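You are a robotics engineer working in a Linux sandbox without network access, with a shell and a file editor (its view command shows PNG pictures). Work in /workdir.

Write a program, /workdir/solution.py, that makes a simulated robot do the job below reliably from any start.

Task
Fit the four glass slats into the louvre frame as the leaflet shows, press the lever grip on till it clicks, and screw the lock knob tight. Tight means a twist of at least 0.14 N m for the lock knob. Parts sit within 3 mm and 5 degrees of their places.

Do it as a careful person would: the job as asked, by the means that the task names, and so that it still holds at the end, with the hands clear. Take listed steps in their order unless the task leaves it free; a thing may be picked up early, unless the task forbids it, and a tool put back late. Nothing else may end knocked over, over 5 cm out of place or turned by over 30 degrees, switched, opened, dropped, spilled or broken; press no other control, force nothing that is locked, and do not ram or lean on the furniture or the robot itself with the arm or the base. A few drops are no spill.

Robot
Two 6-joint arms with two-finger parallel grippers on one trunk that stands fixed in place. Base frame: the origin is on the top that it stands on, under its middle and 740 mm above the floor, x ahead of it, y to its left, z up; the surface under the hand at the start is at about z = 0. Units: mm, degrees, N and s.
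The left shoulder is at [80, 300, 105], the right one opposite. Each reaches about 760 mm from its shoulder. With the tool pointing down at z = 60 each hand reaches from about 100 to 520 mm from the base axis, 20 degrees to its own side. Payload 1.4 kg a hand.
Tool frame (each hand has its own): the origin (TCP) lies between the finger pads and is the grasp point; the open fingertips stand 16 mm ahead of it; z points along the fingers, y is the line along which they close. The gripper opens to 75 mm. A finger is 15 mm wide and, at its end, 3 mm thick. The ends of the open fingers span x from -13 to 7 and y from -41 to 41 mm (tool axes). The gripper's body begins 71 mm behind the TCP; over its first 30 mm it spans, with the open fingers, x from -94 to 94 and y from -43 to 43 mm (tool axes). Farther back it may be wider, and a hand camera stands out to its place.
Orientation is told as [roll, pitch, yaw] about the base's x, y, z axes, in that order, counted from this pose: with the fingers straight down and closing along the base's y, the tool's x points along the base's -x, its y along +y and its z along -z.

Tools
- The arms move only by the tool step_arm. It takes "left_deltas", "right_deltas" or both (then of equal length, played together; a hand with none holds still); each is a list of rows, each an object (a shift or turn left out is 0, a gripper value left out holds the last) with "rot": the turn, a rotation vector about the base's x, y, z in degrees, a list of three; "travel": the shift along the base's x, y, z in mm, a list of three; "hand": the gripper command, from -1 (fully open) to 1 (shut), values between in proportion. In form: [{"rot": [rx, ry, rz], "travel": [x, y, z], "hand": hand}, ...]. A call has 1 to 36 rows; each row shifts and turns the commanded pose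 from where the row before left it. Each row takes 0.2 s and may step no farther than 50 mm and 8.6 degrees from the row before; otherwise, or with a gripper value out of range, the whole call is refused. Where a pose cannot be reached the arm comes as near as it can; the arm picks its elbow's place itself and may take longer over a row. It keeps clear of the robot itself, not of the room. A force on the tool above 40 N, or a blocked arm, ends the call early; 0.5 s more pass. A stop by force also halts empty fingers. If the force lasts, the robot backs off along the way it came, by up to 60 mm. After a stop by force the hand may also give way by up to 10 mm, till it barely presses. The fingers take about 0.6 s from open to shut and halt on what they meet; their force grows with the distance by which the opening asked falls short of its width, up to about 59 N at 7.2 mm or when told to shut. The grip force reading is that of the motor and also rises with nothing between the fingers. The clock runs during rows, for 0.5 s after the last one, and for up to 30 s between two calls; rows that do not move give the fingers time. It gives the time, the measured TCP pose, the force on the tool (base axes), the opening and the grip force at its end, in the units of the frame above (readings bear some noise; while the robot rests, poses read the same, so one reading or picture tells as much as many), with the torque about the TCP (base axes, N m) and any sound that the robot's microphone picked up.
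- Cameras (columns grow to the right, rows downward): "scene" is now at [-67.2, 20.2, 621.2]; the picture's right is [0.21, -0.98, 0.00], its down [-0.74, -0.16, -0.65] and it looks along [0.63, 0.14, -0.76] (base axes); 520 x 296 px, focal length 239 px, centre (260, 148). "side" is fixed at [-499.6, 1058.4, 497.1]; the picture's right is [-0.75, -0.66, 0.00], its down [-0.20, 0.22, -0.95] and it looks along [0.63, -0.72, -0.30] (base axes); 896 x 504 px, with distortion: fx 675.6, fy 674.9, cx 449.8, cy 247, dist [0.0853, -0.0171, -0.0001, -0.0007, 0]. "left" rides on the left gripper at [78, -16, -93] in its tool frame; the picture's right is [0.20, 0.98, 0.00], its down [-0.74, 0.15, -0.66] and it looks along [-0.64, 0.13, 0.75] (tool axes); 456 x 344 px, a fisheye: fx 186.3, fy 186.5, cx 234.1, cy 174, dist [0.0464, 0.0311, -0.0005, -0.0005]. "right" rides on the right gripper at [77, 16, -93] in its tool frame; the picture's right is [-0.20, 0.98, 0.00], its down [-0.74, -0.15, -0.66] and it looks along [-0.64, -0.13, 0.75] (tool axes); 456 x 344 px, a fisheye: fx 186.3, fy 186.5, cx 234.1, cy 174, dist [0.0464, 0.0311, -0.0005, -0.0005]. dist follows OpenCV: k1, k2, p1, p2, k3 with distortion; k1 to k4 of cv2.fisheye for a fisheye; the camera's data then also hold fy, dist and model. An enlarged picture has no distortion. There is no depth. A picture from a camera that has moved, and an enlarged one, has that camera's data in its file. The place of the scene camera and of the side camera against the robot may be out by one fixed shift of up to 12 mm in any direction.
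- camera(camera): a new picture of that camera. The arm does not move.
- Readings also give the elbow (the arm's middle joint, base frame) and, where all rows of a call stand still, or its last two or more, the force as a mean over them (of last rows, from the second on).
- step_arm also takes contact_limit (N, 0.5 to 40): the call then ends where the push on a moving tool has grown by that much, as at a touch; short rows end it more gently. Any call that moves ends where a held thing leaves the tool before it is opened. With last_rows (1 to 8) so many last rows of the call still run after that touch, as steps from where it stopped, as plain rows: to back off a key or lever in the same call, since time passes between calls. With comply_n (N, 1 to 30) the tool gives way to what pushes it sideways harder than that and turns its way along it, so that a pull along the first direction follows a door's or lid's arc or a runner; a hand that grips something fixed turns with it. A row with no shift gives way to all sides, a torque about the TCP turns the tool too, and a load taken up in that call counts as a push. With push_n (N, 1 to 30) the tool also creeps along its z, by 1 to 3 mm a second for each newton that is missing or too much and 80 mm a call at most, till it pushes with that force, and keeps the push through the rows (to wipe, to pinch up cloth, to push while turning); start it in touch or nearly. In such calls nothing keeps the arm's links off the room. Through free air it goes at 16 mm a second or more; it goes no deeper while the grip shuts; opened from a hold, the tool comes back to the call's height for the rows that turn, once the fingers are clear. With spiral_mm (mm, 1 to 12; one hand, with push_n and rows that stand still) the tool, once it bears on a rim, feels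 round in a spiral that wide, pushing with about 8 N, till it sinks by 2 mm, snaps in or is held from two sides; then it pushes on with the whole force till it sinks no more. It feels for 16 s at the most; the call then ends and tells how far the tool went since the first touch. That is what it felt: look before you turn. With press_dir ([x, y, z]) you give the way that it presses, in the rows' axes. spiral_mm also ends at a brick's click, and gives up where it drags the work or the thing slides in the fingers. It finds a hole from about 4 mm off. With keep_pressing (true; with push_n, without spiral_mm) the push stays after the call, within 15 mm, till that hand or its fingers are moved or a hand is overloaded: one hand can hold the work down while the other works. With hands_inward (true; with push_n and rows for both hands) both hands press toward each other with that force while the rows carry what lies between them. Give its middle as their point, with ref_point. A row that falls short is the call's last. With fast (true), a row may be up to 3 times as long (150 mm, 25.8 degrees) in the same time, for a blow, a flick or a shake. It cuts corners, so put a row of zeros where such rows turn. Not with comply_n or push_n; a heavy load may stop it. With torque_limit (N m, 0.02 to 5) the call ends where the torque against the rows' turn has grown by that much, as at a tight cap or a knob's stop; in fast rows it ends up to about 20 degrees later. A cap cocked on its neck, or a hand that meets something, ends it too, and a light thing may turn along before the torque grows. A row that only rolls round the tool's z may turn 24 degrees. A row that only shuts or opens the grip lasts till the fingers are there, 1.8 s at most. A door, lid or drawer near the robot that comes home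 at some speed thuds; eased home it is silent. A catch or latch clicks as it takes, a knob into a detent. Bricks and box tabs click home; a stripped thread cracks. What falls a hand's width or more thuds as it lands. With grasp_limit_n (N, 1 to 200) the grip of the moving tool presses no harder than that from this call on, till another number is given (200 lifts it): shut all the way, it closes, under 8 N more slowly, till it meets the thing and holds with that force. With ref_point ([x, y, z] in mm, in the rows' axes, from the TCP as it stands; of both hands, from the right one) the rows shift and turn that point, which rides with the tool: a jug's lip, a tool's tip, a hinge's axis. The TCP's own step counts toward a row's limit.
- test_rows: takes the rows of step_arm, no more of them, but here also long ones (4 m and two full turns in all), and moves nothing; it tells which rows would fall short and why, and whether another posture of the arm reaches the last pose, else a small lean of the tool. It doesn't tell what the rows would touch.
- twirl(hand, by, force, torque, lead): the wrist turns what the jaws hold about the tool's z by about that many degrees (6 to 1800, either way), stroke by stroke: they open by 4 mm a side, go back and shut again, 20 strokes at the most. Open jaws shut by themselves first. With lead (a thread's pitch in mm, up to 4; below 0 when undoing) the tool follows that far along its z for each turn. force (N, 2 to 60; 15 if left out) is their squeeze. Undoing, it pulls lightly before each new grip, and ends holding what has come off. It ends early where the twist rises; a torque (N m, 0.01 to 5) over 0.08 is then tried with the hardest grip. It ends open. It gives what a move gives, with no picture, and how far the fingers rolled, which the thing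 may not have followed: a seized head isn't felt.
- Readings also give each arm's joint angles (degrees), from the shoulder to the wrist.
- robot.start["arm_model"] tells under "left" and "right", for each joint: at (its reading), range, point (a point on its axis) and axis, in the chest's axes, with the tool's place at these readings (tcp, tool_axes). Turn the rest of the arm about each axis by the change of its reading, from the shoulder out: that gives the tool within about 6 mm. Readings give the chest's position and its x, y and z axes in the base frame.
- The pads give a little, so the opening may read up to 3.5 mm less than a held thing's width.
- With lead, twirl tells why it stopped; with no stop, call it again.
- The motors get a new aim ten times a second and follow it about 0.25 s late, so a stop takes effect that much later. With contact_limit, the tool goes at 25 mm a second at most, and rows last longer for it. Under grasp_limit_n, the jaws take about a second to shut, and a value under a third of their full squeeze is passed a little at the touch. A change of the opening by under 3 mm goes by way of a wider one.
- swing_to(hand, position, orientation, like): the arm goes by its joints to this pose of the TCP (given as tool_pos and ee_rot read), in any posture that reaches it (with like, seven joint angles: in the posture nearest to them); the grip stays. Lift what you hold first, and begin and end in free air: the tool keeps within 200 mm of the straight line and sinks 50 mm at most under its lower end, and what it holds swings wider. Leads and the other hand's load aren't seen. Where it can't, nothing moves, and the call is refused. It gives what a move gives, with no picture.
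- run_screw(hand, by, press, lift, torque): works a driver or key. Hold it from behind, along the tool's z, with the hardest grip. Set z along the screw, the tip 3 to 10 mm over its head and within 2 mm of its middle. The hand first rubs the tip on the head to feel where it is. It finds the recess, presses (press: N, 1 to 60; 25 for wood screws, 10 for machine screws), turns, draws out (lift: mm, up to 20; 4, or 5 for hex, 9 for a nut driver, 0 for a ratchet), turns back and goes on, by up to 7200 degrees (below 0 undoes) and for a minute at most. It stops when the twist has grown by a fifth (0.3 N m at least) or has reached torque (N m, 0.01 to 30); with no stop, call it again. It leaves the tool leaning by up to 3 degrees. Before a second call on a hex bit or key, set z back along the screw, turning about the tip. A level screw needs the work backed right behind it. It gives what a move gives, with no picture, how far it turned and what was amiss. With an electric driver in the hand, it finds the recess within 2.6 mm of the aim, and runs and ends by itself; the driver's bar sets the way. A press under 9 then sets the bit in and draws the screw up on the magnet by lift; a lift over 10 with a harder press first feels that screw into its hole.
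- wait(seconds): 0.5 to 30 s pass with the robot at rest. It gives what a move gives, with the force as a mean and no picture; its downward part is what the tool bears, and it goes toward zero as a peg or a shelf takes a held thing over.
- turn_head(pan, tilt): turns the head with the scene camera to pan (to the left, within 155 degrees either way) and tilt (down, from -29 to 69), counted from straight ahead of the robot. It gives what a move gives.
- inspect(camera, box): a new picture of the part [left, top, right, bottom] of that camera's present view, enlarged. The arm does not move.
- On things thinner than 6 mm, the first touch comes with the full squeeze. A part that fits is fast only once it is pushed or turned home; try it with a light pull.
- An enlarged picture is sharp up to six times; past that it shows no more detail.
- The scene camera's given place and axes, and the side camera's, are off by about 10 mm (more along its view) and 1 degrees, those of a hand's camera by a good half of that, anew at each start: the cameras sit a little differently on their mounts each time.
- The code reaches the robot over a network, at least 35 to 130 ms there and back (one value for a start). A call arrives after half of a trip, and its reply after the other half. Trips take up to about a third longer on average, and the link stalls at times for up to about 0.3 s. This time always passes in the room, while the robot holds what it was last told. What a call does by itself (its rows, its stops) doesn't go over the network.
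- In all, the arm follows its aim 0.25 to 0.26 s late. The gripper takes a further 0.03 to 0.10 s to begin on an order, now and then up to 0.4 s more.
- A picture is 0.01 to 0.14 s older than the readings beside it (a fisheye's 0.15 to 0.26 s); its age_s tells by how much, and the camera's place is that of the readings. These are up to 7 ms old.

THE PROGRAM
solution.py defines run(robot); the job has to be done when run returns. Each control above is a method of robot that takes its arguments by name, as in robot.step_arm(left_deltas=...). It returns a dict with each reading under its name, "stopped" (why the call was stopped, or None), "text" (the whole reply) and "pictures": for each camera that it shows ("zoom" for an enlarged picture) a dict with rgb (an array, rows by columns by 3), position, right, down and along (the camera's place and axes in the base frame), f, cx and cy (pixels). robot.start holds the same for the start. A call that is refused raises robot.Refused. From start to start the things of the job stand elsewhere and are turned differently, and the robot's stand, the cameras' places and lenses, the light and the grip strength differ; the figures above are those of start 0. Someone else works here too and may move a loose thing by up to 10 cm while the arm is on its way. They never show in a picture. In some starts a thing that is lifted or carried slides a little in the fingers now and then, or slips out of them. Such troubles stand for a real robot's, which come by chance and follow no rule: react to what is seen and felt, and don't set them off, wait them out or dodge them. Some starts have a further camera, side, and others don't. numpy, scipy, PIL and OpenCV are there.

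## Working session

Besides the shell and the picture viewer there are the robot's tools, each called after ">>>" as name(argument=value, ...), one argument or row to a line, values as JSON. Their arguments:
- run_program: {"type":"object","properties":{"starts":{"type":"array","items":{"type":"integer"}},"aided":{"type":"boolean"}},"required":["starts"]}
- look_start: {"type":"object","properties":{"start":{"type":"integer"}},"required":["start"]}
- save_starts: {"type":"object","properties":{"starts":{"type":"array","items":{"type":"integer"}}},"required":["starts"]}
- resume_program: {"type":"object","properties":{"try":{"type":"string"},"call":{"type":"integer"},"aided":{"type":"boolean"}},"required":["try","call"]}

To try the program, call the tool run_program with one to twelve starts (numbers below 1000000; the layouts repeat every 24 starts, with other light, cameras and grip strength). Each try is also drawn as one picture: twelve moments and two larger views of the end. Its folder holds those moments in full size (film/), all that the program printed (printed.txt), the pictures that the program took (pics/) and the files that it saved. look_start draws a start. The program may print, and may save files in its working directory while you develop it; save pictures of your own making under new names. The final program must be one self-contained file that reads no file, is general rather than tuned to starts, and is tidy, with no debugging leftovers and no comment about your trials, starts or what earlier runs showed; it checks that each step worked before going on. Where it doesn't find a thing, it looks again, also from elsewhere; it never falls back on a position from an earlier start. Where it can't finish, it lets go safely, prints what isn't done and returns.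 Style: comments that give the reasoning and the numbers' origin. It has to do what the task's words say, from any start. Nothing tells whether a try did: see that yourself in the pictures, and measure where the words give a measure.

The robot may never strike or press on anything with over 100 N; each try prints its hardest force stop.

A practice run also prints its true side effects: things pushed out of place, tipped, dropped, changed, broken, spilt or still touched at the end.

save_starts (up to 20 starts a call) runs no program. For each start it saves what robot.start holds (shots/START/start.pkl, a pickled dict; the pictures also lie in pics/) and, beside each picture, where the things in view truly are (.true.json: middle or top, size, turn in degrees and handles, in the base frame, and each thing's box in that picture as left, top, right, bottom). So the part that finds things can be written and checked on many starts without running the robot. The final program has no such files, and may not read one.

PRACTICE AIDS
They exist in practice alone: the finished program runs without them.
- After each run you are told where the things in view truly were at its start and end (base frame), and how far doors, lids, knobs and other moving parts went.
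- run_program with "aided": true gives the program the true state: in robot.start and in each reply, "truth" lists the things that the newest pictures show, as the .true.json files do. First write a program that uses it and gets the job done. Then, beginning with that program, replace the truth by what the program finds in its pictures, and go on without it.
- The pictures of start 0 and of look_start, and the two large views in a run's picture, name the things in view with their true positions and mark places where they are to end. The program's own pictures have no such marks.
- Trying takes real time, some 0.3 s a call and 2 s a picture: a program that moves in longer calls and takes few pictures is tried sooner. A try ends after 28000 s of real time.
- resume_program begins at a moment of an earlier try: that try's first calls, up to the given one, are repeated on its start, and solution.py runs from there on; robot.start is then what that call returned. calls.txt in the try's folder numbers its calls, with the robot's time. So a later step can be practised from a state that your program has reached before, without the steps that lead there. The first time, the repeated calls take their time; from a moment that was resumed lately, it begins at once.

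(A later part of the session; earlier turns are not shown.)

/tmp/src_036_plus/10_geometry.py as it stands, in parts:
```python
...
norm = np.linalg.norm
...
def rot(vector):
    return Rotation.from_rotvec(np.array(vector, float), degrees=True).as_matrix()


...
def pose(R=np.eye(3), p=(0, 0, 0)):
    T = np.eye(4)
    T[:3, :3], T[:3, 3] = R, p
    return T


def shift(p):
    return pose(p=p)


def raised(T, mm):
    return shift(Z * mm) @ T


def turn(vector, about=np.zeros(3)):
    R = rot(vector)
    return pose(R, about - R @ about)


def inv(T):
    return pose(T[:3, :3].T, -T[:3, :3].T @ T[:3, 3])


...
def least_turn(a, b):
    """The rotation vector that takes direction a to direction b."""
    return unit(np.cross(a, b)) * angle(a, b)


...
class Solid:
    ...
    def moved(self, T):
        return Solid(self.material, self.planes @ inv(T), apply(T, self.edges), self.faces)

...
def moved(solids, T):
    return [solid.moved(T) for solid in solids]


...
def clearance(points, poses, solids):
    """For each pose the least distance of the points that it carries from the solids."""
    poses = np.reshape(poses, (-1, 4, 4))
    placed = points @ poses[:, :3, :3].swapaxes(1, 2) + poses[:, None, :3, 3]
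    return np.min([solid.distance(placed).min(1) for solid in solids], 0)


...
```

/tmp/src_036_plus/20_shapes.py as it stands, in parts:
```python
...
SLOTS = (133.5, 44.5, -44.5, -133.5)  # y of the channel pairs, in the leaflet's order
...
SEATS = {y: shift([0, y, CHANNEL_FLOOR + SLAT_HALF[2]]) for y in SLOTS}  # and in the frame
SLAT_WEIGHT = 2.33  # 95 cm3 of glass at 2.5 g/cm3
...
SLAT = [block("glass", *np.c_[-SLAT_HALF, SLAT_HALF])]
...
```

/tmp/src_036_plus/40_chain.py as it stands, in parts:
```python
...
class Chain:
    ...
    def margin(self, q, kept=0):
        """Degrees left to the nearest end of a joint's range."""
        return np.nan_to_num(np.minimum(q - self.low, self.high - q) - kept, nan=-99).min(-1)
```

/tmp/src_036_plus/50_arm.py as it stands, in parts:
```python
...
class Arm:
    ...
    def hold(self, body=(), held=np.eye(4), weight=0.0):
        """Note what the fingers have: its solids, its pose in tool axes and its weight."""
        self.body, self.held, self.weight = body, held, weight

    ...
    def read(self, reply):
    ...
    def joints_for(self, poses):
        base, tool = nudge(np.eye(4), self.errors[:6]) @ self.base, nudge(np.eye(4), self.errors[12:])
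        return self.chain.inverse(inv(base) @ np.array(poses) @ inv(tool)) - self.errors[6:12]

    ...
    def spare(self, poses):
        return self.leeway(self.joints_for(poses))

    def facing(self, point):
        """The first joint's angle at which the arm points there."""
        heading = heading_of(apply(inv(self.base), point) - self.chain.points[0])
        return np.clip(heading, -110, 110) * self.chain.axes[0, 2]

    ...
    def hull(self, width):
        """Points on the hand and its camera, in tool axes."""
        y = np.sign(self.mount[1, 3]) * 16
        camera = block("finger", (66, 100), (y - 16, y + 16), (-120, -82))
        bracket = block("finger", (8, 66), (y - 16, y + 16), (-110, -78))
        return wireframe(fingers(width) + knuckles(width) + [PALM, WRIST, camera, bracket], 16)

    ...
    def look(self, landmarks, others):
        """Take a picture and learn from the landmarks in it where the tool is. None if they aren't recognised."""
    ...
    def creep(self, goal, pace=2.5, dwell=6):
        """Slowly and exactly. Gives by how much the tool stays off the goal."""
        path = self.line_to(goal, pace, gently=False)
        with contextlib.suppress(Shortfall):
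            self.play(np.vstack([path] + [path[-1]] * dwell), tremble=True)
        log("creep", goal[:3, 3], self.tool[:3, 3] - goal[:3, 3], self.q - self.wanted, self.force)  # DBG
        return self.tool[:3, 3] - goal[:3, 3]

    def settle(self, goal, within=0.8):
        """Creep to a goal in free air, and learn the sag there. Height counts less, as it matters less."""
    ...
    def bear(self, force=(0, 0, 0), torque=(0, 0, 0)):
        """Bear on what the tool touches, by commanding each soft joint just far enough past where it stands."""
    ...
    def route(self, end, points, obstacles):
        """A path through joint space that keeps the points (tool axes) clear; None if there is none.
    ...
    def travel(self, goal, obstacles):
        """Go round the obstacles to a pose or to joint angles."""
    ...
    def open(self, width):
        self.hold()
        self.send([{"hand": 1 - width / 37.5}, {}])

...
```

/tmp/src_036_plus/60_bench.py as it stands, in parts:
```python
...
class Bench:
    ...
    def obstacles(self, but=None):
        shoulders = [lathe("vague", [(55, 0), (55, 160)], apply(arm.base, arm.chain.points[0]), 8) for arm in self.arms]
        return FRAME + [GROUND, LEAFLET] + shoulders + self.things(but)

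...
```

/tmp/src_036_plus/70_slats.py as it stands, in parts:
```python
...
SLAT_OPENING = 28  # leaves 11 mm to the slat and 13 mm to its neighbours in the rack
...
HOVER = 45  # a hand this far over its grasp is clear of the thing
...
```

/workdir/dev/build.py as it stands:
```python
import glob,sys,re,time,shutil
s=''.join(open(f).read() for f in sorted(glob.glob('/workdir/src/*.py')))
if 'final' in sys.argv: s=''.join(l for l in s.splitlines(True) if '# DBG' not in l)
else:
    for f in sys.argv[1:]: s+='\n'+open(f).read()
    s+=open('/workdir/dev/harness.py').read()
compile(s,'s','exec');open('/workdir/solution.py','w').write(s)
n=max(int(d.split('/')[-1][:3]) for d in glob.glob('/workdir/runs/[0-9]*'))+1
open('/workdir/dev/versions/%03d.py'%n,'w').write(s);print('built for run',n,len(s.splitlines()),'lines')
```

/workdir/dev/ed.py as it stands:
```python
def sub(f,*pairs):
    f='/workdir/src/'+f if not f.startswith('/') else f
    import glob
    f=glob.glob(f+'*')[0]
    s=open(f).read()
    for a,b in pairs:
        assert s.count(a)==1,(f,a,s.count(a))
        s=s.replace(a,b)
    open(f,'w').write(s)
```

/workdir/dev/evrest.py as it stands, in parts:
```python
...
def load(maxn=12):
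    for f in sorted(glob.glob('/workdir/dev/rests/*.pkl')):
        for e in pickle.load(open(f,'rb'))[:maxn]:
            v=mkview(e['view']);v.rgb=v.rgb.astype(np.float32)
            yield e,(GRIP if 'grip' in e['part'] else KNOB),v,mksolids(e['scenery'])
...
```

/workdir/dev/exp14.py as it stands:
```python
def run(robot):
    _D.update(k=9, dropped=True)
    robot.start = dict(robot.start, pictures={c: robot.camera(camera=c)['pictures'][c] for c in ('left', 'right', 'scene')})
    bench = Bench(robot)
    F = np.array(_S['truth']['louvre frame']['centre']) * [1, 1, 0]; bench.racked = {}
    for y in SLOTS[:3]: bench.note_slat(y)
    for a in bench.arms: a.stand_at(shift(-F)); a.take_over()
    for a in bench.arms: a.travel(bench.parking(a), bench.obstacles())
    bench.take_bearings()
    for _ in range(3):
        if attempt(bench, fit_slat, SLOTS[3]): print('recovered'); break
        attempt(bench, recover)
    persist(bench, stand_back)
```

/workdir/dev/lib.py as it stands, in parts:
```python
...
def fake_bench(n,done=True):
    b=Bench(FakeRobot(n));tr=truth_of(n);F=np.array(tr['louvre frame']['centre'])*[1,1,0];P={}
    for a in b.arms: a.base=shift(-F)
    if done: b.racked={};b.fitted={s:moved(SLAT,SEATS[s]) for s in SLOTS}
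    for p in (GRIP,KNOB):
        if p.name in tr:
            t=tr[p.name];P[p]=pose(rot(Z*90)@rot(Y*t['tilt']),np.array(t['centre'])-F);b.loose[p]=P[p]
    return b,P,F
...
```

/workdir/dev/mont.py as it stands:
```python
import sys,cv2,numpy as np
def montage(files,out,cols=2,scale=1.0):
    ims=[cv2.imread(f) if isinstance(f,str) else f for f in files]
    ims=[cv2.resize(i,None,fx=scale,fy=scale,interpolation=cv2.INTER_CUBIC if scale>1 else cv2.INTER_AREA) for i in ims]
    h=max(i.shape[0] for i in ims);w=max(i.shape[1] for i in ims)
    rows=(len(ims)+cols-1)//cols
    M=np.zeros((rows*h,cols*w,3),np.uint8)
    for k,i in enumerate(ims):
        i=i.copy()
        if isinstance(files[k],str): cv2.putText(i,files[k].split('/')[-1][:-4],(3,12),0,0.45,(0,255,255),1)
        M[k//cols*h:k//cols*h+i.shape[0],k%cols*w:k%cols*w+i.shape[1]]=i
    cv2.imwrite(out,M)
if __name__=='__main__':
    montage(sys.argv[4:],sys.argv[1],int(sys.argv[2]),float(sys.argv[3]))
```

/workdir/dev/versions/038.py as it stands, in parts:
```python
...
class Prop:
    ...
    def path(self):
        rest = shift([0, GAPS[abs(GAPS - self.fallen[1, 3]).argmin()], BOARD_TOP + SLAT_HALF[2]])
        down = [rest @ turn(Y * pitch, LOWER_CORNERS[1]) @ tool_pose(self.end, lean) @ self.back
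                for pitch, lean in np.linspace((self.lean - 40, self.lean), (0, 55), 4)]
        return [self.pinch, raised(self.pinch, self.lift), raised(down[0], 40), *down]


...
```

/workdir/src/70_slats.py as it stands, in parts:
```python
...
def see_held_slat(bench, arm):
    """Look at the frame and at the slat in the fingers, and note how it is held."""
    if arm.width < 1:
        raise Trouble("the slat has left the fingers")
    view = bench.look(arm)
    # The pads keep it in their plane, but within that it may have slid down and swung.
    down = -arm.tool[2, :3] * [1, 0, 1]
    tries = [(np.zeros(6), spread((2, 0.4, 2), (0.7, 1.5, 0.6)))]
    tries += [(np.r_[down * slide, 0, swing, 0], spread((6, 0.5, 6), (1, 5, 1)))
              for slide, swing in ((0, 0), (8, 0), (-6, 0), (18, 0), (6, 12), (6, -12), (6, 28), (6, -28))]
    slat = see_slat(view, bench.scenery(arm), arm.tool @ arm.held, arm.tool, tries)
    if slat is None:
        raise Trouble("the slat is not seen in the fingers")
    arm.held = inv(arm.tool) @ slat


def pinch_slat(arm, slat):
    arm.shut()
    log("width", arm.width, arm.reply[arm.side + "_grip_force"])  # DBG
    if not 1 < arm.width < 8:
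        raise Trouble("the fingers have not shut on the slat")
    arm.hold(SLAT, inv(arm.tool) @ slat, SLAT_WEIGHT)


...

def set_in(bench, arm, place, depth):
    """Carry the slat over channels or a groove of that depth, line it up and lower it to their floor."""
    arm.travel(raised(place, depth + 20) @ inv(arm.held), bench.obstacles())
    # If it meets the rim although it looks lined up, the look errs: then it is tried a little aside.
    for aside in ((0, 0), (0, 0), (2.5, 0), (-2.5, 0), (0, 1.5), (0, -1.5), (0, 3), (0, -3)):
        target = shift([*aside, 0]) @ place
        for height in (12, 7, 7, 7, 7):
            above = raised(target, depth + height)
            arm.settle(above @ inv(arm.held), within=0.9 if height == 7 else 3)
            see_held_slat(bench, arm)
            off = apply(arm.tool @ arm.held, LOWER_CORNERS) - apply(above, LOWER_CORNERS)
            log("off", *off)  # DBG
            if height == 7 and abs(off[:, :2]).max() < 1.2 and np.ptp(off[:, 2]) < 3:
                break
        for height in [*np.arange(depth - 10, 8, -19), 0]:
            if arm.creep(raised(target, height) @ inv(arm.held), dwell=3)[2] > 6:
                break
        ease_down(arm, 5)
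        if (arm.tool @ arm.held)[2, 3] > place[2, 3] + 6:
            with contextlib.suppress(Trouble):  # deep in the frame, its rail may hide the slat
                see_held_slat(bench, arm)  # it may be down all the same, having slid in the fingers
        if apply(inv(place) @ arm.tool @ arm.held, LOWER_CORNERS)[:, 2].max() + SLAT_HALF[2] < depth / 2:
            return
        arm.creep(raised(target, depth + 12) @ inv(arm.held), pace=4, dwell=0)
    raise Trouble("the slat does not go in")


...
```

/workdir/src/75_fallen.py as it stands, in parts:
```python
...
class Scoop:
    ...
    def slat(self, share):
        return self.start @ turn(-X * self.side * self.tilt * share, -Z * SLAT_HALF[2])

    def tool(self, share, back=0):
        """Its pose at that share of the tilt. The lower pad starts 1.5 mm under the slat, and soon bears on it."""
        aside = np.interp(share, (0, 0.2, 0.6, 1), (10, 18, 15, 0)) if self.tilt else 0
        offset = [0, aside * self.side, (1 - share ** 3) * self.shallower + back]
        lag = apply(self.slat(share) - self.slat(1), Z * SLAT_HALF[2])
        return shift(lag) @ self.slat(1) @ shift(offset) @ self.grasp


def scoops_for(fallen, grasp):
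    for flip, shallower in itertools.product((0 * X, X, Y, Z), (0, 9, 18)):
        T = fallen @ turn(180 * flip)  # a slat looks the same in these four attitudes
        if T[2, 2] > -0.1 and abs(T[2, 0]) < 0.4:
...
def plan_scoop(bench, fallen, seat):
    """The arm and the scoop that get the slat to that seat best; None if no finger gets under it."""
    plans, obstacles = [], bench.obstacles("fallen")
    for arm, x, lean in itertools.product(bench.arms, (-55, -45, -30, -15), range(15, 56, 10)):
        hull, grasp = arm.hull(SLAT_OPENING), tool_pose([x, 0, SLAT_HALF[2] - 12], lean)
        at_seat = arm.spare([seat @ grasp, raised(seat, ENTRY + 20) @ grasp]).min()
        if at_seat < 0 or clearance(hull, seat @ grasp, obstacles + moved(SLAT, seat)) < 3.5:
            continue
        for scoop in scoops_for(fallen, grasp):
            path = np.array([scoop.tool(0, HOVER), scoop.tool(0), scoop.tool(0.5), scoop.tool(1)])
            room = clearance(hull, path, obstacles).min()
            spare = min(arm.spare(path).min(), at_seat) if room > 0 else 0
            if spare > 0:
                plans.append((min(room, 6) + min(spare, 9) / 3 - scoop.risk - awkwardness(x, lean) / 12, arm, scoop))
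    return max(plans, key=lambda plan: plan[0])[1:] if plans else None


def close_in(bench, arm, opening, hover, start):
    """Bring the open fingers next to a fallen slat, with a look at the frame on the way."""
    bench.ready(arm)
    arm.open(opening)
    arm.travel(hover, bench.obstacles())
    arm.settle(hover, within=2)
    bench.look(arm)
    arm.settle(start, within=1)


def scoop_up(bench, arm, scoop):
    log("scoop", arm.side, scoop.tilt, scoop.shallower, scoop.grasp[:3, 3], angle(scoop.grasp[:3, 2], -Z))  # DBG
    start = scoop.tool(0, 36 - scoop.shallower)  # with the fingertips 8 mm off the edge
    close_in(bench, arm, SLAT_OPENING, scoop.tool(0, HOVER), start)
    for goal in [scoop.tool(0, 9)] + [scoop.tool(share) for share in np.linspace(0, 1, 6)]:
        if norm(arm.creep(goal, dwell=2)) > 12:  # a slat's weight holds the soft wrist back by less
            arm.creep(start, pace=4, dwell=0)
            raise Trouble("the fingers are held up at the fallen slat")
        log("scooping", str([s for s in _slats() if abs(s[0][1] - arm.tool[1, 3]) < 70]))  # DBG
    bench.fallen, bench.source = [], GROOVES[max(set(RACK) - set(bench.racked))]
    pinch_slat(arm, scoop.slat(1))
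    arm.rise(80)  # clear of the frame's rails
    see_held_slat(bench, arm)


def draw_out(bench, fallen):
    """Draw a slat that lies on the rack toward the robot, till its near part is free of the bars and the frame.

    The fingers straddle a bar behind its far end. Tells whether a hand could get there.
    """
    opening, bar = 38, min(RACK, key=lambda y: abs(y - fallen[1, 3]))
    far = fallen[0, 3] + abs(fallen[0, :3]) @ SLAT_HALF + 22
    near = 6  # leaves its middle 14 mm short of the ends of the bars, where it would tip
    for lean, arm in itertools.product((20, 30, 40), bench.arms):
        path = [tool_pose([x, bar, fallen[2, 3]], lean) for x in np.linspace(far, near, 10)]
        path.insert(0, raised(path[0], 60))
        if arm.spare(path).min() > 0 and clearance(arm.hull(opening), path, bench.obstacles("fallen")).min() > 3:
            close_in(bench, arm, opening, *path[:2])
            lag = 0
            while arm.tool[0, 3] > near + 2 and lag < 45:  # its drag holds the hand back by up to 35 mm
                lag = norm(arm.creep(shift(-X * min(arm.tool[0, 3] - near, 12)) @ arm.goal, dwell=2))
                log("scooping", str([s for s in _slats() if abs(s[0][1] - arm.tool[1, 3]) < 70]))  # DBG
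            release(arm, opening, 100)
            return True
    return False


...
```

```bash
cd /workdir && dev/g 053_start214 ' slat \| off \|creep\|bear\|width\|TEXT\|TROUBLE' 400 190 | awk '$1>=124 && $1<=175'
```

```text
124 creep [-149.9 -210.2 78.2] [-0.0 0.9 -0.9] [0.0 -0.0 0.1 0.1 0.1 0.2] [0.1 -0.5 0.8]
125 creep [-149.7 -215.7 71.1] [-0.5 2.7 -3.7] [-0.2 0.0 0.4 0.2 -0.1 -0.1] [0.1 0.6 0.5]
126 creep [-149.6 -225.9 81.9] [-0.4 3.1 -5.6] [0.1 0.3 0.5 0.0 0.5 -0.1] [-0.4 0.1 0. ]
127 creep [-149.5 -229.0 86.5] [-0.5 4.5 -6.8] [-0.1 0.0 1. -0.0 0.2 -0.0] [0. 1.1 -1.7]
128 creep [-149.5 -232.5 90.7] [-0.8 4.5 -6.2] [0.2 -0.0 0.8 0.1 0.7 0.1 ] [0.1 0.7 -1.8]
129 creep [-149.5 -231.6 91.0] [-0.5 4.3 -6.1 ] [0.0 0.0 0.6 0.3 0.5 -0.0] [-0.6 0.3 -1.6]
130 creep [-149.5 -231.0 90.8] [-0.0 4.1 -6.1] [-0.1 0.1 0.5 0.3 0.2 0. ] [-0.9 0.5 -1.3]
131 width 4.7 50.00
132 creep [-149.5 -231.0 170.8] [1.5 -0.4 -2.9] [-0.2 0.0 0.8 -1.1 -0.0 -0.2] [0.1 -0.5 -3.9]
133 slat [-3.2 2.3 0.4 2.2 -0.3 -0.6] 0.6 61 0.9 [-96.9 -256.2 142.1] ERR [-3. 0.8 8.2]
133 slat [-9.8 1.7 11.1 2.0 -6.9 -0.6] 0.8 86 0.9 [-103.8 -250.0 150.7] ERR [-9.9 7. 16.8]
133 slat [-8.9 1.8 9.8 2.0 -6.6 -0.6] 0.8 84 0.9 [-102.9 -250.7 149.7 ] ERR [-9. 6.2 15.7]
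133 slat [-10.7 1.7 12.3 2.1 -7.2 -0.5] 0.8 83 0.9 [-104.7 -249.2 151.6] ERR [-10.8 7.7 17.6]
133 slat [-13.6 2.7 4.4 1.6 -3.7 0.3 ] 0.8 89 0.9 [-107.4 -253.4 144.7] ERR [-13.5 3.5 10.8]
133 slat [-7.9 1.7 8.2 1.9 -5.4 -0.8] 0.8 84 0.9 [-101.9 -251.7 148.5] ERR [-7.9 5.2 14.5]
133 slat [-10.7 1.6 12.4 2.1 -7.9 -0.5] 0.8 84 0.9 [-104.7 -249.3 151.7] ERR [-10.7 7.7 17.8]
133 slat [-16.4 3.0 1.8 1.0 7.2 0.7] 0.6 72 0.9 [-110.1 -254.9 142.4] ERR [-16.2 2.1 8.5]
133 slat [-12.9 1.6 12.3 2.3 -9.2 -0.4] 0.7 81 0.9 [-106.9 -249.4 151.6] ERR [-12.9 7.5 17.7]
135 creep [-41. -130.0 197.8] [-0.5 -0.8 -0.6] [0.1 -0.0 0.2 -0.1 0.0 0.1] [-0.5 -0.5 -1.9]
136 slat [-0.0 0.1 0.4 -0.0 -0.3 0. ] 0.8 88 0.9 [-0.5 -136.0 168.1] ERR [-7.5 -3. 18.1]
136 slat [-0.2 0.1 0.9 -0.0 -0.5 0.0] 0.8 90 0.9 [-0.7 -136.0 168.5] ERR [-7.7 -3. 18.6]
136 slat [0.4 0.2 -0.5 -0.0 -0.5 0. ] 0.8 85 0.9 [0.0 -135.9 167.1] ERR [-7. -3. 17.2]
136 slat [-0.7 0.0 1.9 0.0 -1.0 0.0] 0.8 91 0.9 [-1.2 -136.1 169.5] ERR [-8.3 -3.1 19.6]
136 slat [1.3 0.3 -2.1 -0.0 -0.3 -0.0] 0.8 87 0.9 [0.9 -135.8 165.5] ERR [-6.1 -2.9 15.5]
136 slat [1.3 0.4 -2.2 -0.2 0.9 0. ] 0.8 89 0.9 [0.8 -135.8 165.4] ERR [-6.2 -2.8 15.5]
136 slat [-0.1 0.0 0.8 0.2 -2.8 -0.0] 0.8 85 0.9 [-0.6 -136.1 168.5] ERR [-7.7 -3.2 18.5]
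136 slat [-2. 0.9 1.1 -1. 7.4 0.6] 0.7 86 0.9 [-2.4 -135.3 168.7] ERR [-9.5 -2.3 18.8]
136 slat [0.7 -0.3 -2.8 1.0 -8.8 -0.2] 0.7 66 0.9 [0.2 -136.5 164.8] ERR [-6.7 -3.5 14.8]
136 off [0. -3. -0.3] [-0.0 -2.7 1.5]
137 creep [-40.8 -130.2 192.6] [-1.1 -1.4 -0.1] [0.1 -0.3 0.4 -0.4 -0.4 -0.0] [-0.1 1. -3.6]
138 creep [-40.8 -130.2 192.6] [-0.7 -1.4 -0.1] [0.0 -0.1 0.1 -0.2 -0.3 0.0] [-1.4 0. -4.1]
139 creep [-40.8 -130.2 192.6] [-0.5 -1.2 -1.0] [-0.0 -0.0 0.2 -0.2 -0.5 -0.1] [-0.7 0.6 -2.9]
140 creep [-40.8 -130.2 192.6] [-0.4 -1.4 -1. ] [0. 0.1 0.0 -0.1 -0.4 -0.0] [-0.2 -0.2 -2.5]
141 slat [-0.2 0.0 0.1 -0.1 0.1 0.0] 0.8 87 0.9 [-1.1 -135.5 161.2 ] ERR [-8.1 -3.5 19.2]
141 slat [0.5 0. -1.3 -0.0 -0.2 -0.0] 0.8 88 0.9 [-0.3 -135.5 159.6] ERR [-7.3 -3.6 17.6]
141 slat [0.2 0.1 -1. -0.1 0.5 0.0] 0.8 88 1.0 [-0.5 -135.4 160.0] ERR [-7.6 -3.4 18. ]
141 slat [-0.5 -0.0 0.6 0.0 -0.5 0. ] 0.8 89 0.9 [-1.4 -135.6 161.7] ERR [-8.4 -3.6 19.7]
141 slat [1.7 0.2 -7.5 0.1 -1.3 -0.0] 0.7 73 0.9 [0.8 -135.4 153.4] ERR [-6.1 -3.4 11.4]
141 slat [1.8 0.2 -4.2 -0.3 2.0 -0.0] 0.8 89 0.9 [1.0 -135.3 156.7] ERR [-6. -3.3 14.7]
141 slat [0.3 -0.1 -2.4 0.4 -3.4 -0.0] 0.7 72 0.9 [-0.5 -135.7 158.5] ERR [-7.5 -3.7 16.5]
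141 slat [-3.8 0.8 0.5 -1.3 12.2 0.8 ] 0.7 87 0.9 [-4.7 -134.6 161.5] ERR [-11.7 -2.7 19.6]
141 slat [0.5 -0.3 -1.1 0.6 -5.8 -0.2] 0.7 71 0.9 [-0.3 -135.9 159.8] ERR [-7.4 -3.9 17.9]
141 off [-1.4 -2.1 -0.6] [-1.4 -2.6 -1.9]
142 creep [-40.5 -130.2 192.4] [-1.2 -2.0 -0.6] [0.3 0.0 0.0 -0.0 -0.1 0.2] [-0.6 -1.4 -2.9]
143 creep [-40.5 -130.2 192.4] [-0.8 -0.8 -0.3] [0.0 -0.0 0.0 -0.0 -0.4 -0.2] [-0.4 -1.3 -2.8]
144 creep [-40.5 -130.2 192.4] [-0.8 -0.9 -0.2] [0.0 -0.0 0.0 -0.0 -0.4 -0.1] [-0.1 -1.8 -0.9]
145 creep [-40.5 -130.2 192.4] [-0.6 -1.6 0.3] [0.0 0.1 -0.2 0.1 -0.5 0.1] [-1.1 0.1 -3.9]
146 slat [-0.0 -0.0 -0.0 -0.0 0.0 -0.0] 0.8 91 1.0 [-0.9 -135.2 162.5] ERR [-7.9 -3.3 18.6]
146 off [-1.2 -1.9 0.6] [-1.2 -2.4 -0.5]
147 creep [-40.5 -130.3 192.4] [-0.8 -1.5 0.1] [0.0 0.0 -0.0 0.0 -0.5 0.1] [-1.9 0.6 -4.2]
148 creep [-40.5 -130.3 192.4] [-0.7 -1.6 0.4] [0.1 0.1 -0.2 0.1 -0.2 0.1] [-0.5 0.3 -4.6]
149 creep [-40.5 -130.3 192.4] [-0.7 -0.9 0.5] [0.0 0.0 -0.1 0.1 -0.3 -0.1] [1. -2.7 -0.2]
150 creep [-40.5 -130.3 192.4] [-1.0 -0.5 0.1] [0.0 -0.2 0.2 -0.1 -0.3 -0.1] [-0.1 -2.1 -2.1]
151 slat [0.0 -0.0 -0.2 -0.0 -0.0 -0.0] 0.9 93 1.0 [-1.0 -134.8 162.3] ERR [-8.1 -2.8 18.3]
151 off [-1.0 -1.1 -0.2] [-1.0 -2.2 -0.0]
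152 creep [-40.6 -130.3 192.6] [-0.6 -1.1 -0. ] [0.1 0.0 -0.0 -0.0 -0.2 -0.1] [-1.5 -0.4 -4.3]
153 creep [-40.6 -130.3 192.6] [-1.0 -1.7 0.1] [0.3 -0.0 0.0 -0.1 -0.0 0.2] [-0.4 0.5 -3.7]
154 creep [-40.6 -130.3 192.6] [-0.7 -0.9 0.5 ] [0.1 -0. -0.1 0.0 -0.1 -0.0] [-2.3 -0.6 -4.7]
155 creep [-40.6 -130.3 192.6] [-0.7 -0.6 0.8 ] [-0.0 -0.1 -0. -0.0 -0.3 -0.0] [-0.1 -1.3 -1. ]
156 slat [-0. -0.1 -0.2 -0.0 0.2 -0.0] 0.8 92 1.0 [-0.7 -134.8 163.0] ERR [-7.7 -2.9 18.1]
156 off [-0.9 -1.1 1.0] [-0.9 -2.2 0.1]
157 creep [-40.7 -130.3 175.7] [-2.4 -0.5 8.1] [0.1 -0.8 -0.8 0.7 -0.4 -0.3] [-3.4 -1.6 1.4]
158 bear [-0. -0. -5.] (0, 0, 0) [-43.6 -131.7 178.9] 35.4 [-0.6 -1.5 -1.5] [-0.1 -0.0 -0.2 ]
159 bear [-0. -0. -5.] (0, 0, 0) [-43.8 -131.7 178.6] 35.4 [-2.1 -1.9 1.1] [-0.1 -0.1 -0.1]
160 slat [-0.0 0.0 -0.2 0.0 0.0 0.0] 0.8 83 1.0 [-2.9 -135.2 148.5] ERR [-8. -3.2 17.5]
161 creep [-40.7 -130.3 197.9] [-0.7 -2.3 -14.7] [0.3 0.8 2.1 -1.5 -0.1 -0.1] [-0.6 -0.4 -9.6]
162 creep [-40.7 -130.3 197.9] [-0.3 -2.2 -13.7] [0.1 1.2 1.4 -0.9 -0.3 -0.2] [-0.7 -2. -7.7]
163 creep [-40.7 -130.3 197.9] [0.4 -0.4 2.8] [-0.0 -0.1 -0.4 0.1 -0.1 -0.0] [-0.3 -2.1 -4.5]
164 slat [0.2 -0.1 -0.0 -0.0 0.1 -0.0] 0.8 91 0.9 [0.1 -134.8 169.5] ERR [-7.9 -2.9 17.5]
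164 off [0.0 -1.3 2.0] [0.0 -2.1 1.9]
165 creep [-41.0 -130.3 192.9] [-0.4 -0.9 6.1] [0. -0.3 -0.9 0.5 -0.3 0.0] [-1.3 -0.8 -3.4]
166 creep [-41.0 -130.3 192.9] [-0.7 -0.3 5.8] [-0.1 -0.7 -0.3 0.0 -0.5 -0.1] [-1.6 -1.4 -2.6]
167 creep [-41.0 -130.3 192.9] [-0.7 -0.7 4.6 ] [0.0 -0.6 -0.2 -0.0 -0.3 -0.0] [-1.3 -0.9 -1.5]
168 creep [-41.0 -130.3 192.9] [-0.9 -1.1 3.6 ] [0.0 -0.6 -0.0 -0.1 -0.3 0.0] [-2.1 -1.2 -1.6]
169 slat [-0.0 -0.0 -0.0 -0.0 0.1 -0.0] 0.8 90 0.9 [-0.6 -134.7 166.7] ERR [-7.6 -2.8 17.8]
169 slat [0.3 -0.0 -0.7 -0.0 0.2 -0.0] 0.8 90 0.9 [-0.3 -134.7 166.1] ERR [-7.3 -2.8 17.2]
169 slat [1.2 0.0 -2.5 -0.1 0.9 -0.1] 0.8 88 0.9 [0.6 -134.7 164.3] ERR [-6.4 -2.7 15.4]
169 slat [-0.3 -0.0 0.5 0.0 -0.1 -0.0] 0.8 89 0.9 [-0.9 -134.8 167.3] ERR [-8. -2.8 18.4]
169 slat [2.0 0.2 -7.3 0.1 -0.3 -0.1] 0.8 83 0.9 [1.5 -134.6 159.5] ERR [-5.5 -2.6 10.5]
169 slat [1.8 0.2 -3.7 -0.2 1.7 -0.0] 0.8 90 0.9 [1.2 -134.5 163.1] ERR [-5.8 -2.5 14.1]
169 slat [1.1 -0.2 -2.0 0.4 -2.7 -0.2] 0.7 81 0.9 [0.4 -135. 164.8] ERR [-6.5 -3. 15.8]
169 slat [-0.7 0.6 -1.1 -0.8 7.0 0.3] 0.8 92 0.9 [-1.3 -134.1 165.6] ERR [-8.4 -2.2 16.7]
169 slat [1.7 -0.4 -3.5 0.9 -6.7 -0.4] 0.7 68 0.9 [1.1 -135.2 163.3] ERR [-5.9 -3.3 14.4]
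169 off [-0.3 -1.7 3.6] [-0.3 -2.2 4.9]
170 creep [-41.1 -130.3 192.9] [-0.6 -0.8 1.9] [0.0 -0.3 -0.0 -0.1 -0.3 -0.0] [-1.6 -1.5 -2.4]
171 creep [-41.1 -130.3 192.9] [-0.8 -1.2 0.2] [0.0 -0.1 0.0 -0.1 -0.4 -0.0] [-0.7 -0.9 -3.3]
172 creep [-41.1 -130.3 192.9] [-0.2 -1.8 0.6] [0.0 0.5 -0.8 0.5 -0.4 0.1] [-1.9 -0.5 -2.6]
173 creep [-41.1 -130.3 192.9] [-0.3 -1.3 0.3] [-0.0 0.1 -0.2 0.1 -0.4 0.0] [-1.4 -2.1 -1.6]
174 slat [0.1 -0.0 -0.0 -0.0 -0.0 -0.0] 0.9 94 0.9 [-0.4 -135.3 162.6] ERR [-7.5 -2.3 17.6]
174 off [-0.6 -1.8 0.5] [-0.6 -2.4 -0.2]
175 creep [-41.2 -130.3 193.0] [-0.7 -1.9 -0.2] [0.1 -0.0 0.1 -0.2 -0.2 0.2] [-0.6 -1. -2.2]
```

View /workdir/runs/053_start214/film.png

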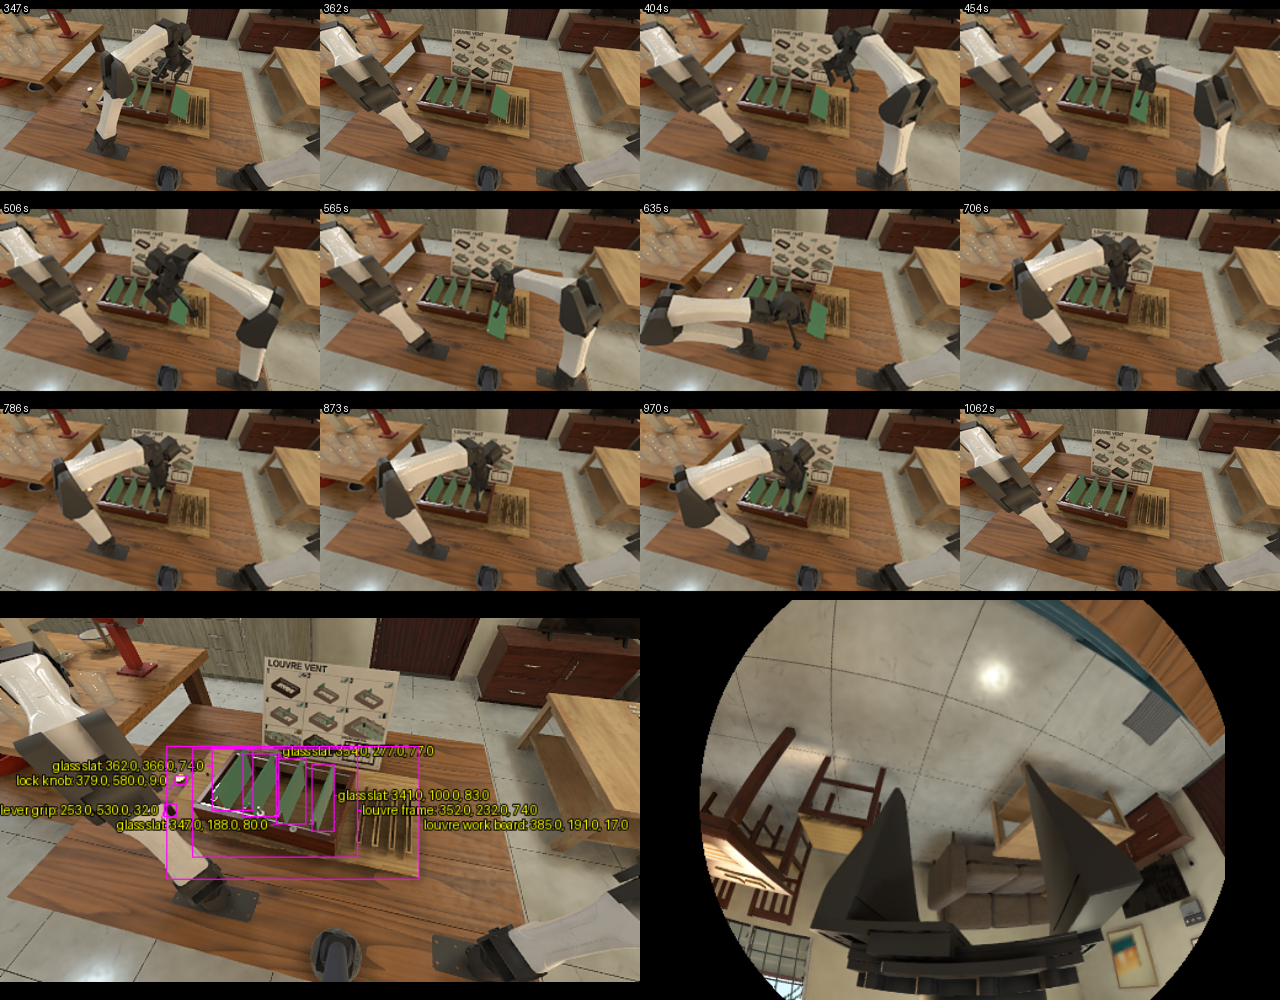

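```bash
cd /workdir && dev/g 053_start214 'creep\|scooping' 400 170 | awk '$1>=34 && $1<=54'; cat > /tmp/t.py <<'EOF'
exec(open('/workdir/dev/lib.py').read())
b,P,F=fake_bench(13)
del b.fitted[SLOTS[3]]
T=pose(rot(X*90),[-87,-278.3,35.6]); b.fallen=moved(SLAT,T)
arm,sc=plan_scoop(b,T,SEATS[SLOTS[3]])
print(arm.side,sc.tilt,sc.shallower)
pts=arm.hull(SLAT_OPENING)
for back in (45,70,100):
  for up in (0,30,60,100):
    H=raised(sc.tool(0,back),up); q=arm.joints_for(H)[0]
    arm.wanted=np.array([arm.facing([0,-50,0]),-15,97,80,78,-20])
    r=arm.route(q,pts,b.obstacles()) if arm.chain.margin(q)>0 else None
    print(back,up,H[:3,3],q,arm.spare(H),clearance(pts,H,b.obstacles()),clearance(pts,H,b.obstacles('fallen')),None if r is None else len(r))
EOF
python3 /tmp/t.py
```

```text
34 creep [132.5 -250. 107.9 ] [-4.6 -1.5 -6.9 ] [0.2 -0.6 2.4 -0.7 0.2 0.1] [0.6 0.1 0.2]
35 creep [132.5 -250. 107.9 ] [-1.2 -0.2 1.3] [0.0 -0.0 -0.2 0.5 -0.0 -0.0] [1.6 0.9 1.2]
37 creep [132.5 -250. 47.9 ] [-1.2 -0.9 -3.8] [0.0 0.1 0.5 -0.2 -0.0 -0.1] [4.8 1.8 -0.6]
38 creep [132.5 -250. 47.9 ] [0.3 1.4 3.1] [0.1 -0.2 -0.1 -0.0 0.3 0.2] [-2.6 -1.3 -0.7]
39 creep [132.5 -250. 47.9 ] [0.1 -0.4 -1.0] [-0.0 -0.2 0.6 -0.5 0. -0.0] [0.2 -0.1 -0.4]
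40 creep [120.5 -250. 47.9] [5.6 0.2 -3.3] [-0.2 1.1 -1.0 -0.3 0.3 -0.0] [4.9 2.9 1.9]
40 scooping [(array([16., -240., 47.]), 60, -90.0)]
41 creep [108.5 -250. 47.9] [12.2 -1.4 2.0] [-0.4 0.9 -1.4 -0.9 1.7 0.2] [5.8 1.6 1.4]
41 scooping [(array([16., -240., 47.]), 60, -90.0)]
42 creep [96.5 -250. 47.9] [19. -2.4 5.8] [-0.8 0.6 -1.3 -2.1 2.2 0.2] [3.3 0. -1.3]
42 scooping [(array([15., -240., 47.]), 60, -90.0)]
43 creep [84.5 -250. 47.9] [24.6 -3.6 8.5] [-1.2 0.3 -1.0 -3.3 2.6 0.1] [5. 0.9 0.9]
43 scooping [(array([12., -240., 47.]), 60, -90.0)]
44 creep [72.5 -250. 47.9] [31. -3.6 10.5] [-1.4 0.8 -1.8 -3.7 3.7 0.3] [6.3 1.2 0.1]
44 scooping [(array([9., -240., 47.]), 60, -90.0)]
45 creep [60.5 -250. 47.9] [31.2 -4.2 12. ] [-1.5 0.5 -1.7 -3.5 3.8 0.3 ] [7.1 0.3 0.6]
45 scooping [(array([-1., -240., 47.]), 60, -90.0)]
46 creep [48.5 -250. 47.9] [39.4 -5.0 14.4] [-2.0 0.4 -1.5 -5.3 4.7 0.2] [8. -0.4 0.6]
46 scooping [(array([-1., -240., 47.]), 60, -90.0)]
47 creep [36.5 -250. 47.9] [37.2 -5.4 15.9] [-2. 0.0 -1.3 -4.8 4.7 0.1] [5.6 0.1 1.1]
47 scooping [(array([-14., -240., 47.]), 60, -90.0)]
48 creep [24.5 -250. 47.9] [37.8 -5.7 18.8] [-1.9 -0.2 -1.3 -4.6 5.3 0.1] [6.1 -0.3 0.9]
48 scooping [(array([-22., -240., 47.]), 60, -90.0)]
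49 creep [12.5 -250. 47.9] [15.9 -9.8 18.5] [-0.8 -1.4 -1.0 0.1 4.0 -0.7] [0.3 -4.6 4.6]
49 scooping [(array([-23., -240., 47.]), 60, -90.0)]
50 creep [0.5 -250. 47.9] [15.0 -11.7 17.6] [-0.9 -1.4 -1. 0.6 4.0 -0.7] [0.2 -2.7 5.5]
50 scooping [(array([-23., -240., 47.]), 60, -90.0)]
51 creep [-9.0 -250. 47.9 ] [14.0 -10.5 18.2] [-0.6 -1.3 -1.4 1.2 4.2 -0.5] [-0.2 -4.2 5.5]
51 scooping [(array([-23., -240., 47.]), 60, -90.0)]
54 creep [5.9 -260.5 169.5] [2.0 3.7 2.4] [0.1 0.0 -0.3 -0.7 -0.0 0.0] [-0.6 -0.3 -0.7]
left 30.0 0
45 0 [-142.   -204.72   60.76] [ 78.29   6.62 153.92 -46.83 134.52  81.82] [5.08] [5.48] [5.48] None
45 30 [-142.   -204.72   90.76] [ 78.29  -1.15 151.33 -36.47 134.52  81.82] [7.67] [5.48] [5.48] 42
45 60 [-142.   -204.72  120.76] [ 78.29  -7.34 147.77 -26.71 134.52  81.82] [11.23] [18.5] [18.5] 37
45 100 [-142.   -204.72  160.76] [ 78.29 -13.23 141.78 -14.84 134.52  81.82] [17.22] [48.02] [48.02] 32
70 0 [-142.   -183.07   73.26] [ 77.21  -1.2  157.68 -43.18 133.54  81.22] [1.32] [4.11] [4.11] None
70 30 [-142.   -183.07  103.26] [ 77.21  -9.01 154.39 -32.07 133.54  81.22] [4.61] [6.29] [6.29] 39
70 60 [-142.   -183.07  133.26] [ 77.21 -14.88 150.17 -21.99 133.54  81.22] [8.83] [29.73] [29.73] 34
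70 100 [-142.   -183.07  173.26] [ 77.21 -20.01 143.42 -10.11 133.54  81.22] [15.58] [46.99] [46.99] 28
100 0 [-142.   -157.09   88.26] [ 75.64 -11.84 161.4  -36.82 132.09  80.38] [-2.4] [4.11] [4.11] 44
100 30 [-142.   -157.09  118.26] [ 75.64 -19.24 157.18 -25.2  132.09  80.38] [1.82] [16.] [16.] 37
100 60 [-142.   -157.09  148.26] [ 75.64 -24.28 152.16 -15.15 132.09  80.38] [6.84] [26.79] [26.79] 32
100 100 [-142.   -157.09  188.26] [ 75.64 -28.12 144.54  -3.69 132.09  80.38] [14.46] [61.5] [61.5] 26
```

```bash
cd /workdir && python3 - <<'EOF'
import pickle,numpy as np
rec=pickle.load(open('runs/053_start214/rec.pkl','rb'))
last=None
for i,(n,k,r) in enumerate(rec):
    for t in r.get('truth') or []:
        if t['name']=='louvre frame':
            c=(t['centre'],t['yaw'])
            if c!=last: print(i,n,c,r.get('left_ft_force'),r.get('left_width'))
            last=c
EOF
dev/g 053_start214 ' off \|creep\|bear\|width\|TEXT\|TROUBLE' 600 170 | awk '$1>=250 && $1<=272'
```

```text
0 start ([365.0, 240.0, 68.0], -90.0) [-2.5, 1.6, -2.5] 74.7
165 step_arm ([365.0, 241.0, 68.0], -90.0) [-1.3, -0.8, -3.4] 4.7
217 step_arm ([366.0, 242.0, 73.0], -90.0) [-2.1, -0.7, -14.1] 4.7
220 step_arm ([366.0, 242.0, 74.0], -90.0) [-0.9, 0.3, -14.1] 4.7
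222 step_arm ([366.0, 242.0, 75.0], -90.0) [0.4, -1.2, -13.3] 4.7
224 step_arm ([366.0, 242.0, 74.0], -90.0) [-1.2, -1.4, -4.3] 4.7
239 step_arm ([365.0, 245.0, 85.0], -90.0) [-0.1, 0.8, -18.2] 5.3
240 step_arm ([365.0, 246.0, 86.0], -90.0) [0.7, 2.4, -17.4] 5.3
242 step_arm ([366.0, 248.0, 95.0], -90.0) [1.3, 2.0, -19.4] 5.9
244 step_arm ([366.0, 247.0, 102.0], -90.0) [2.1, 2.2, -19.3] 7.1
246 step_arm ([365.0, 244.0, 110.0], -91.0) [1.5, 1.7, -19.8] 8.1
248 step_arm ([355.0, 240.0, 104.0], -93.0) [4.8, -0.8, -15.9] 7.4
250 step_arm ([354.0, 238.0, 100.0], -94.0) [4.8, -3.2, -13.6] 6.2
251 step_arm ([351.0, 232.0, 74.0], -94.0) [2.7, -5.3, -6.7] 4.7
254 step_arm ([352.0, 232.0, 74.0], -94.0) [-1.0, -1.5, 1.1] 4.7
250 creep [-52.3 -131.5 186.9] [0.3 -6.1 -33.4] [-0.3 3.2 1.4 -3.1 -3.5 -1.7] [4.8 -3.2 -13.6]
251 creep [-52.3 -131.5 167.9] [-2.8 -17.0 -26.8] [0.6 2.1 0.6 -3.8 -3.5 -2.2] [2.7 -5.3 -6.7]
252 creep [-52.3 -131.5 148.9] [-4.6 -17.4 -8.1] [0.7 0.2 -0.4 -2.2 -2.5 -2.5] [-1.1 -3.8 -3.1]
253 creep [-52.3 -131.5 129.9] [-5.0 -18.6 10.7] [0.5 -1.5 -2.1 -0.2 -2. -3.1] [-1.1 -2.8 6.1]
254 bear [-0. -0. -5.] (0, 0, 0) [-57.9 -151.5 140.0] 34.6 [-1. -1.5 1.1] [0.1 -0.1 -0.2]
258 bear (0, 0, 0) (0, 0, 0) [-57.6 -152.1 139.8] 34.3 [-1.1 -1.6 -0.9] [0.0 -0.1 -0.1]
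260 creep [-57.6 -152.1 155.7] [5.4 8.7 2.7] [-0.4 0.2 0.2 0.8 1.8 0.2 ] [0.1 -0.4 0.6]
266 creep [-30. -133.5 150. ] [2.3 5.8 2.1] [-0.3 0.0 -0.0 0.7 1.0 0.0] [-0.7 -0.1 -0.2]
267 creep [-30. -133.5 150. ] [0.6 3.8 0.9] [-0.1 -0.1 0.2 0.3 0.5 0.0] [-0.2 0.5 -0.4]
268 creep [-30. -133.5 150. ] [0.3 2.0 -0.9] [0.0 0.0 0.3 0.0 0.3 0.1] [0.3 -0.2 0.7]
271 TROUBLE fit_slat Trouble('the slat is not seen in its channels')
272 bear (0, 0, 0) (0, 0, 0) [-28.9 -130.7 149.8] 27.9 [0.1 -0.8 -0.5] [0.0 0.0 -0.0]
```

```bash
cd /workdir && cat > /tmp/e.py <<'EOF'
import sys; sys.path.insert(0,'dev')
from ed import sub
sub('70',
('''    arm.hold(SLAT, inv(arm.tool) @ slat, SLAT_WEIGHT)
''','''    held = inv(arm.tool) @ slat
    held = turn(least_turn(held[:3, 1] * held[1, 1], Y)) @ held  # the pads bring it into their middle plane
    arm.hold(SLAT, shift(-Y * held[1, 3]) @ held, SLAT_WEIGHT)
'''),
('''def set_in(bench, arm, place, depth):''','''def ease_out(arm, height):
    """Pull the slat up to that height, giving way to all other sides; tells whether it came."""
    for _ in range(10):
        if (arm.tool @ arm.held)[2, 3] > height:
            return True
        arm.bear(force=4 * Z)  # at 12 N a jammed slat would lift the frame's end
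    return False


def set_in(bench, arm, place, depth):'''),
('''            return
        arm.creep(raised(target, depth + 12) @ inv(arm.held), pace=4, dwell=0)
''','''            return
        if not ease_out(arm, place[2, 3] + depth):
            return  # so it stands in both channels, and can be pressed home from a new grasp
'''))
sub('75',
('''        return shift(lag) @ self.slat(1) @ shift(offset) @ self.grasp
''','''        return shift(lag) @ self.slat(1) @ shift(offset) @ self.grasp

    def approach(self):
        """From above, to where the fingertips are 8 mm off the edge."""
        return [raised(self.tool(0, HOVER), 50), self.tool(0, HOVER), self.tool(0, 36 - self.shallower)]
'''),
('''np.array([scoop.tool(0, HOVER), scoop.tool(0), scoop.tool(0.5), scoop.tool(1)])''','''np.array(scoop.approach() + [scoop.tool(share) for share in (0, 0.5, 1)])'''),
('''def close_in(bench, arm, opening, hover, start):''','''def close_in(bench, arm, opening, above, hover, start):'''),
('''    arm.travel(hover, bench.obstacles())
    arm.settle(hover, within=2)
    bench.look(arm)
''','''    arm.travel(above, bench.obstacles())
    for goal in (above, hover):
        arm.settle(goal, within=3)
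        bench.look(arm)
'''),
('''with a look at the frame on the way''','''with looks at the frame on the way'''),
('''    start = scoop.tool(0, 36 - scoop.shallower)  # with the fingertips 8 mm off the edge
    close_in(bench, arm, SLAT_OPENING, scoop.tool(0, HOVER), start)
''','''    close_in(bench, arm, SLAT_OPENING, *scoop.approach())
'''),
('''arm.creep(start, pace=4, dwell=0)''','''arm.creep(scoop.approach()[-1], pace=4, dwell=0)'''),
('''        path.insert(0, raised(path[0], 60))
''','''        path = [raised(path[0], 90), raised(path[0], 55)] + path
'''),
('''*path[:2])''','''*path[:3])'''),
('''            while arm.tool[0, 3] > near + 2 and lag < 45:  # its drag holds the hand back by up to 35 mm
                lag = norm(arm.creep(shift(-X * min(arm.tool[0, 3] - near, 12)) @ arm.goal, dwell=2))
''','''            while arm.tool[0, 3] > near + 2 and lag < 55:  # the drag, 3 to 8 N, bends the wrist by up to 45 mm
                step = np.clip((path[-1] - arm.tool)[:3, 3] * [1, 0.6, 0.6], -12, 12)
                lag = norm(arm.creep(shift(step) @ arm.goal, dwell=2))
'''))
EOF
python3 /tmp/e.py && python3 dev/build.py dev/drop.py dev/exp14.py
```

```text
built for run 55 2088 lines
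```

>>> resume_program(
  try="036_start181",
  call=146,
  aided=true,
)

```text
start 181: the program ran to its end; ended at 840 s after 199 calls; force stops 0; side effects: none; picture: runs/055_start181/film.png
truly, at the start (base frame, mm): glass slat middle [365.0, -110.0, 62.0], turned -90.0 degrees; glass slat middle [365.0, -153.0, 62.0], turned -90.0 degrees; glass slat middle [365.0, -196.0, 62.0], turned -90.0 degrees; glass slat middle [365.0, -239.0, 62.0], turned -90.0 degrees; lever grip middle [375.0, 431.0, 32.0], turned 16.0 degrees; lock knob middle [427.0, 468.0, 9.0], turned 74.0 degrees; stove work board middle [425.0, -290.0, -239.0], turned 0.0 degrees; louvre frame middle [365.0, 140.0, 68.0], turned -90.0 degrees; louvre work board middle [385.0, 90.0, 17.0], turned -90.0 degrees
truly, at the end (base frame, mm): glass slat middle [364.0, 273.0, 72.0], turned -90.0 degrees; glass slat middle [366.0, 185.0, 72.0], turned -90.0 degrees; glass slat middle [366.0, 96.0, 72.0], turned -90.0 degrees; glass slat middle [365.0, 7.0, 72.0], turned -90.0 degrees; lever grip middle [375.0, 431.0, 32.0], turned 16.0 degrees; lock knob middle [427.0, 468.0, 9.0], turned 74.0 degrees
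Trouble: no slat is in the rack, or lies where it can be picked up
Trouble: no slat is in the rack, or lies where it can be picked up
recovered
```

>>> resume_program(
  try="043_start214",
  call=135,
  aided=true,
)

```text
start 214: the program ran to its end; ended at 780 s after 166 calls; force stops 0; side effects: none; picture: runs/056_start214/film.png
truly, at the start (base frame, mm): glass slat middle [365.0, -10.0, 62.0], turned -90.0 degrees; glass slat middle [365.0, -53.0, 62.0], turned -90.0 degrees; glass slat middle [365.0, -96.0, 62.0], turned -90.0 degrees; glass slat middle [365.0, -139.0, 62.0], turned -90.0 degrees; lever grip middle [253.0, 529.0, 32.0], turned -167.0 degrees; lock knob middle [379.0, 580.0, 9.0], turned -156.0 degrees; louvre frame middle [365.0, 240.0, 68.0], turned -90.0 degrees; louvre work board middle [385.0, 190.0, 17.0], turned -90.0 degrees; louvre leaflet middle [670.0, 167.0, 133.0], turned -90.0 degrees; press stand middle [425.0, 560.0, -215.0], turned 0.0 degrees
truly, at the end (base frame, mm): glass slat middle [365.0, 374.0, 72.0], turned -90.0 degrees; glass slat middle [364.0, 285.0, 72.0], turned -90.0 degrees; glass slat middle [363.0, 196.0, 72.0], turned -90.0 degrees; glass slat middle [348.0, 0.0, 47.0], turned -90.0 degrees; lever grip middle [253.0, 529.0, 32.0], turned -167.0 degrees; lock knob middle [379.0, 580.0, 9.0], turned -156.0 degrees; louvre frame middle [365.0, 240.0, 68.0], turned -90.0 degrees; press barrel middle [275.0, 600.0, -200.0], turned 0.0 degrees; press lid middle [165.0, 610.0, -229.0], turned 0.0 degrees; louvre work board middle [385.0, 190.0, 17.0], turned -90.0 degrees
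Trouble: no slat is in the rack, or lies where it can be picked up
Trouble: no slat is in the rack, or lies where it can be picked up
Trouble: no slat is in the rack, or lies where it can be picked up
```

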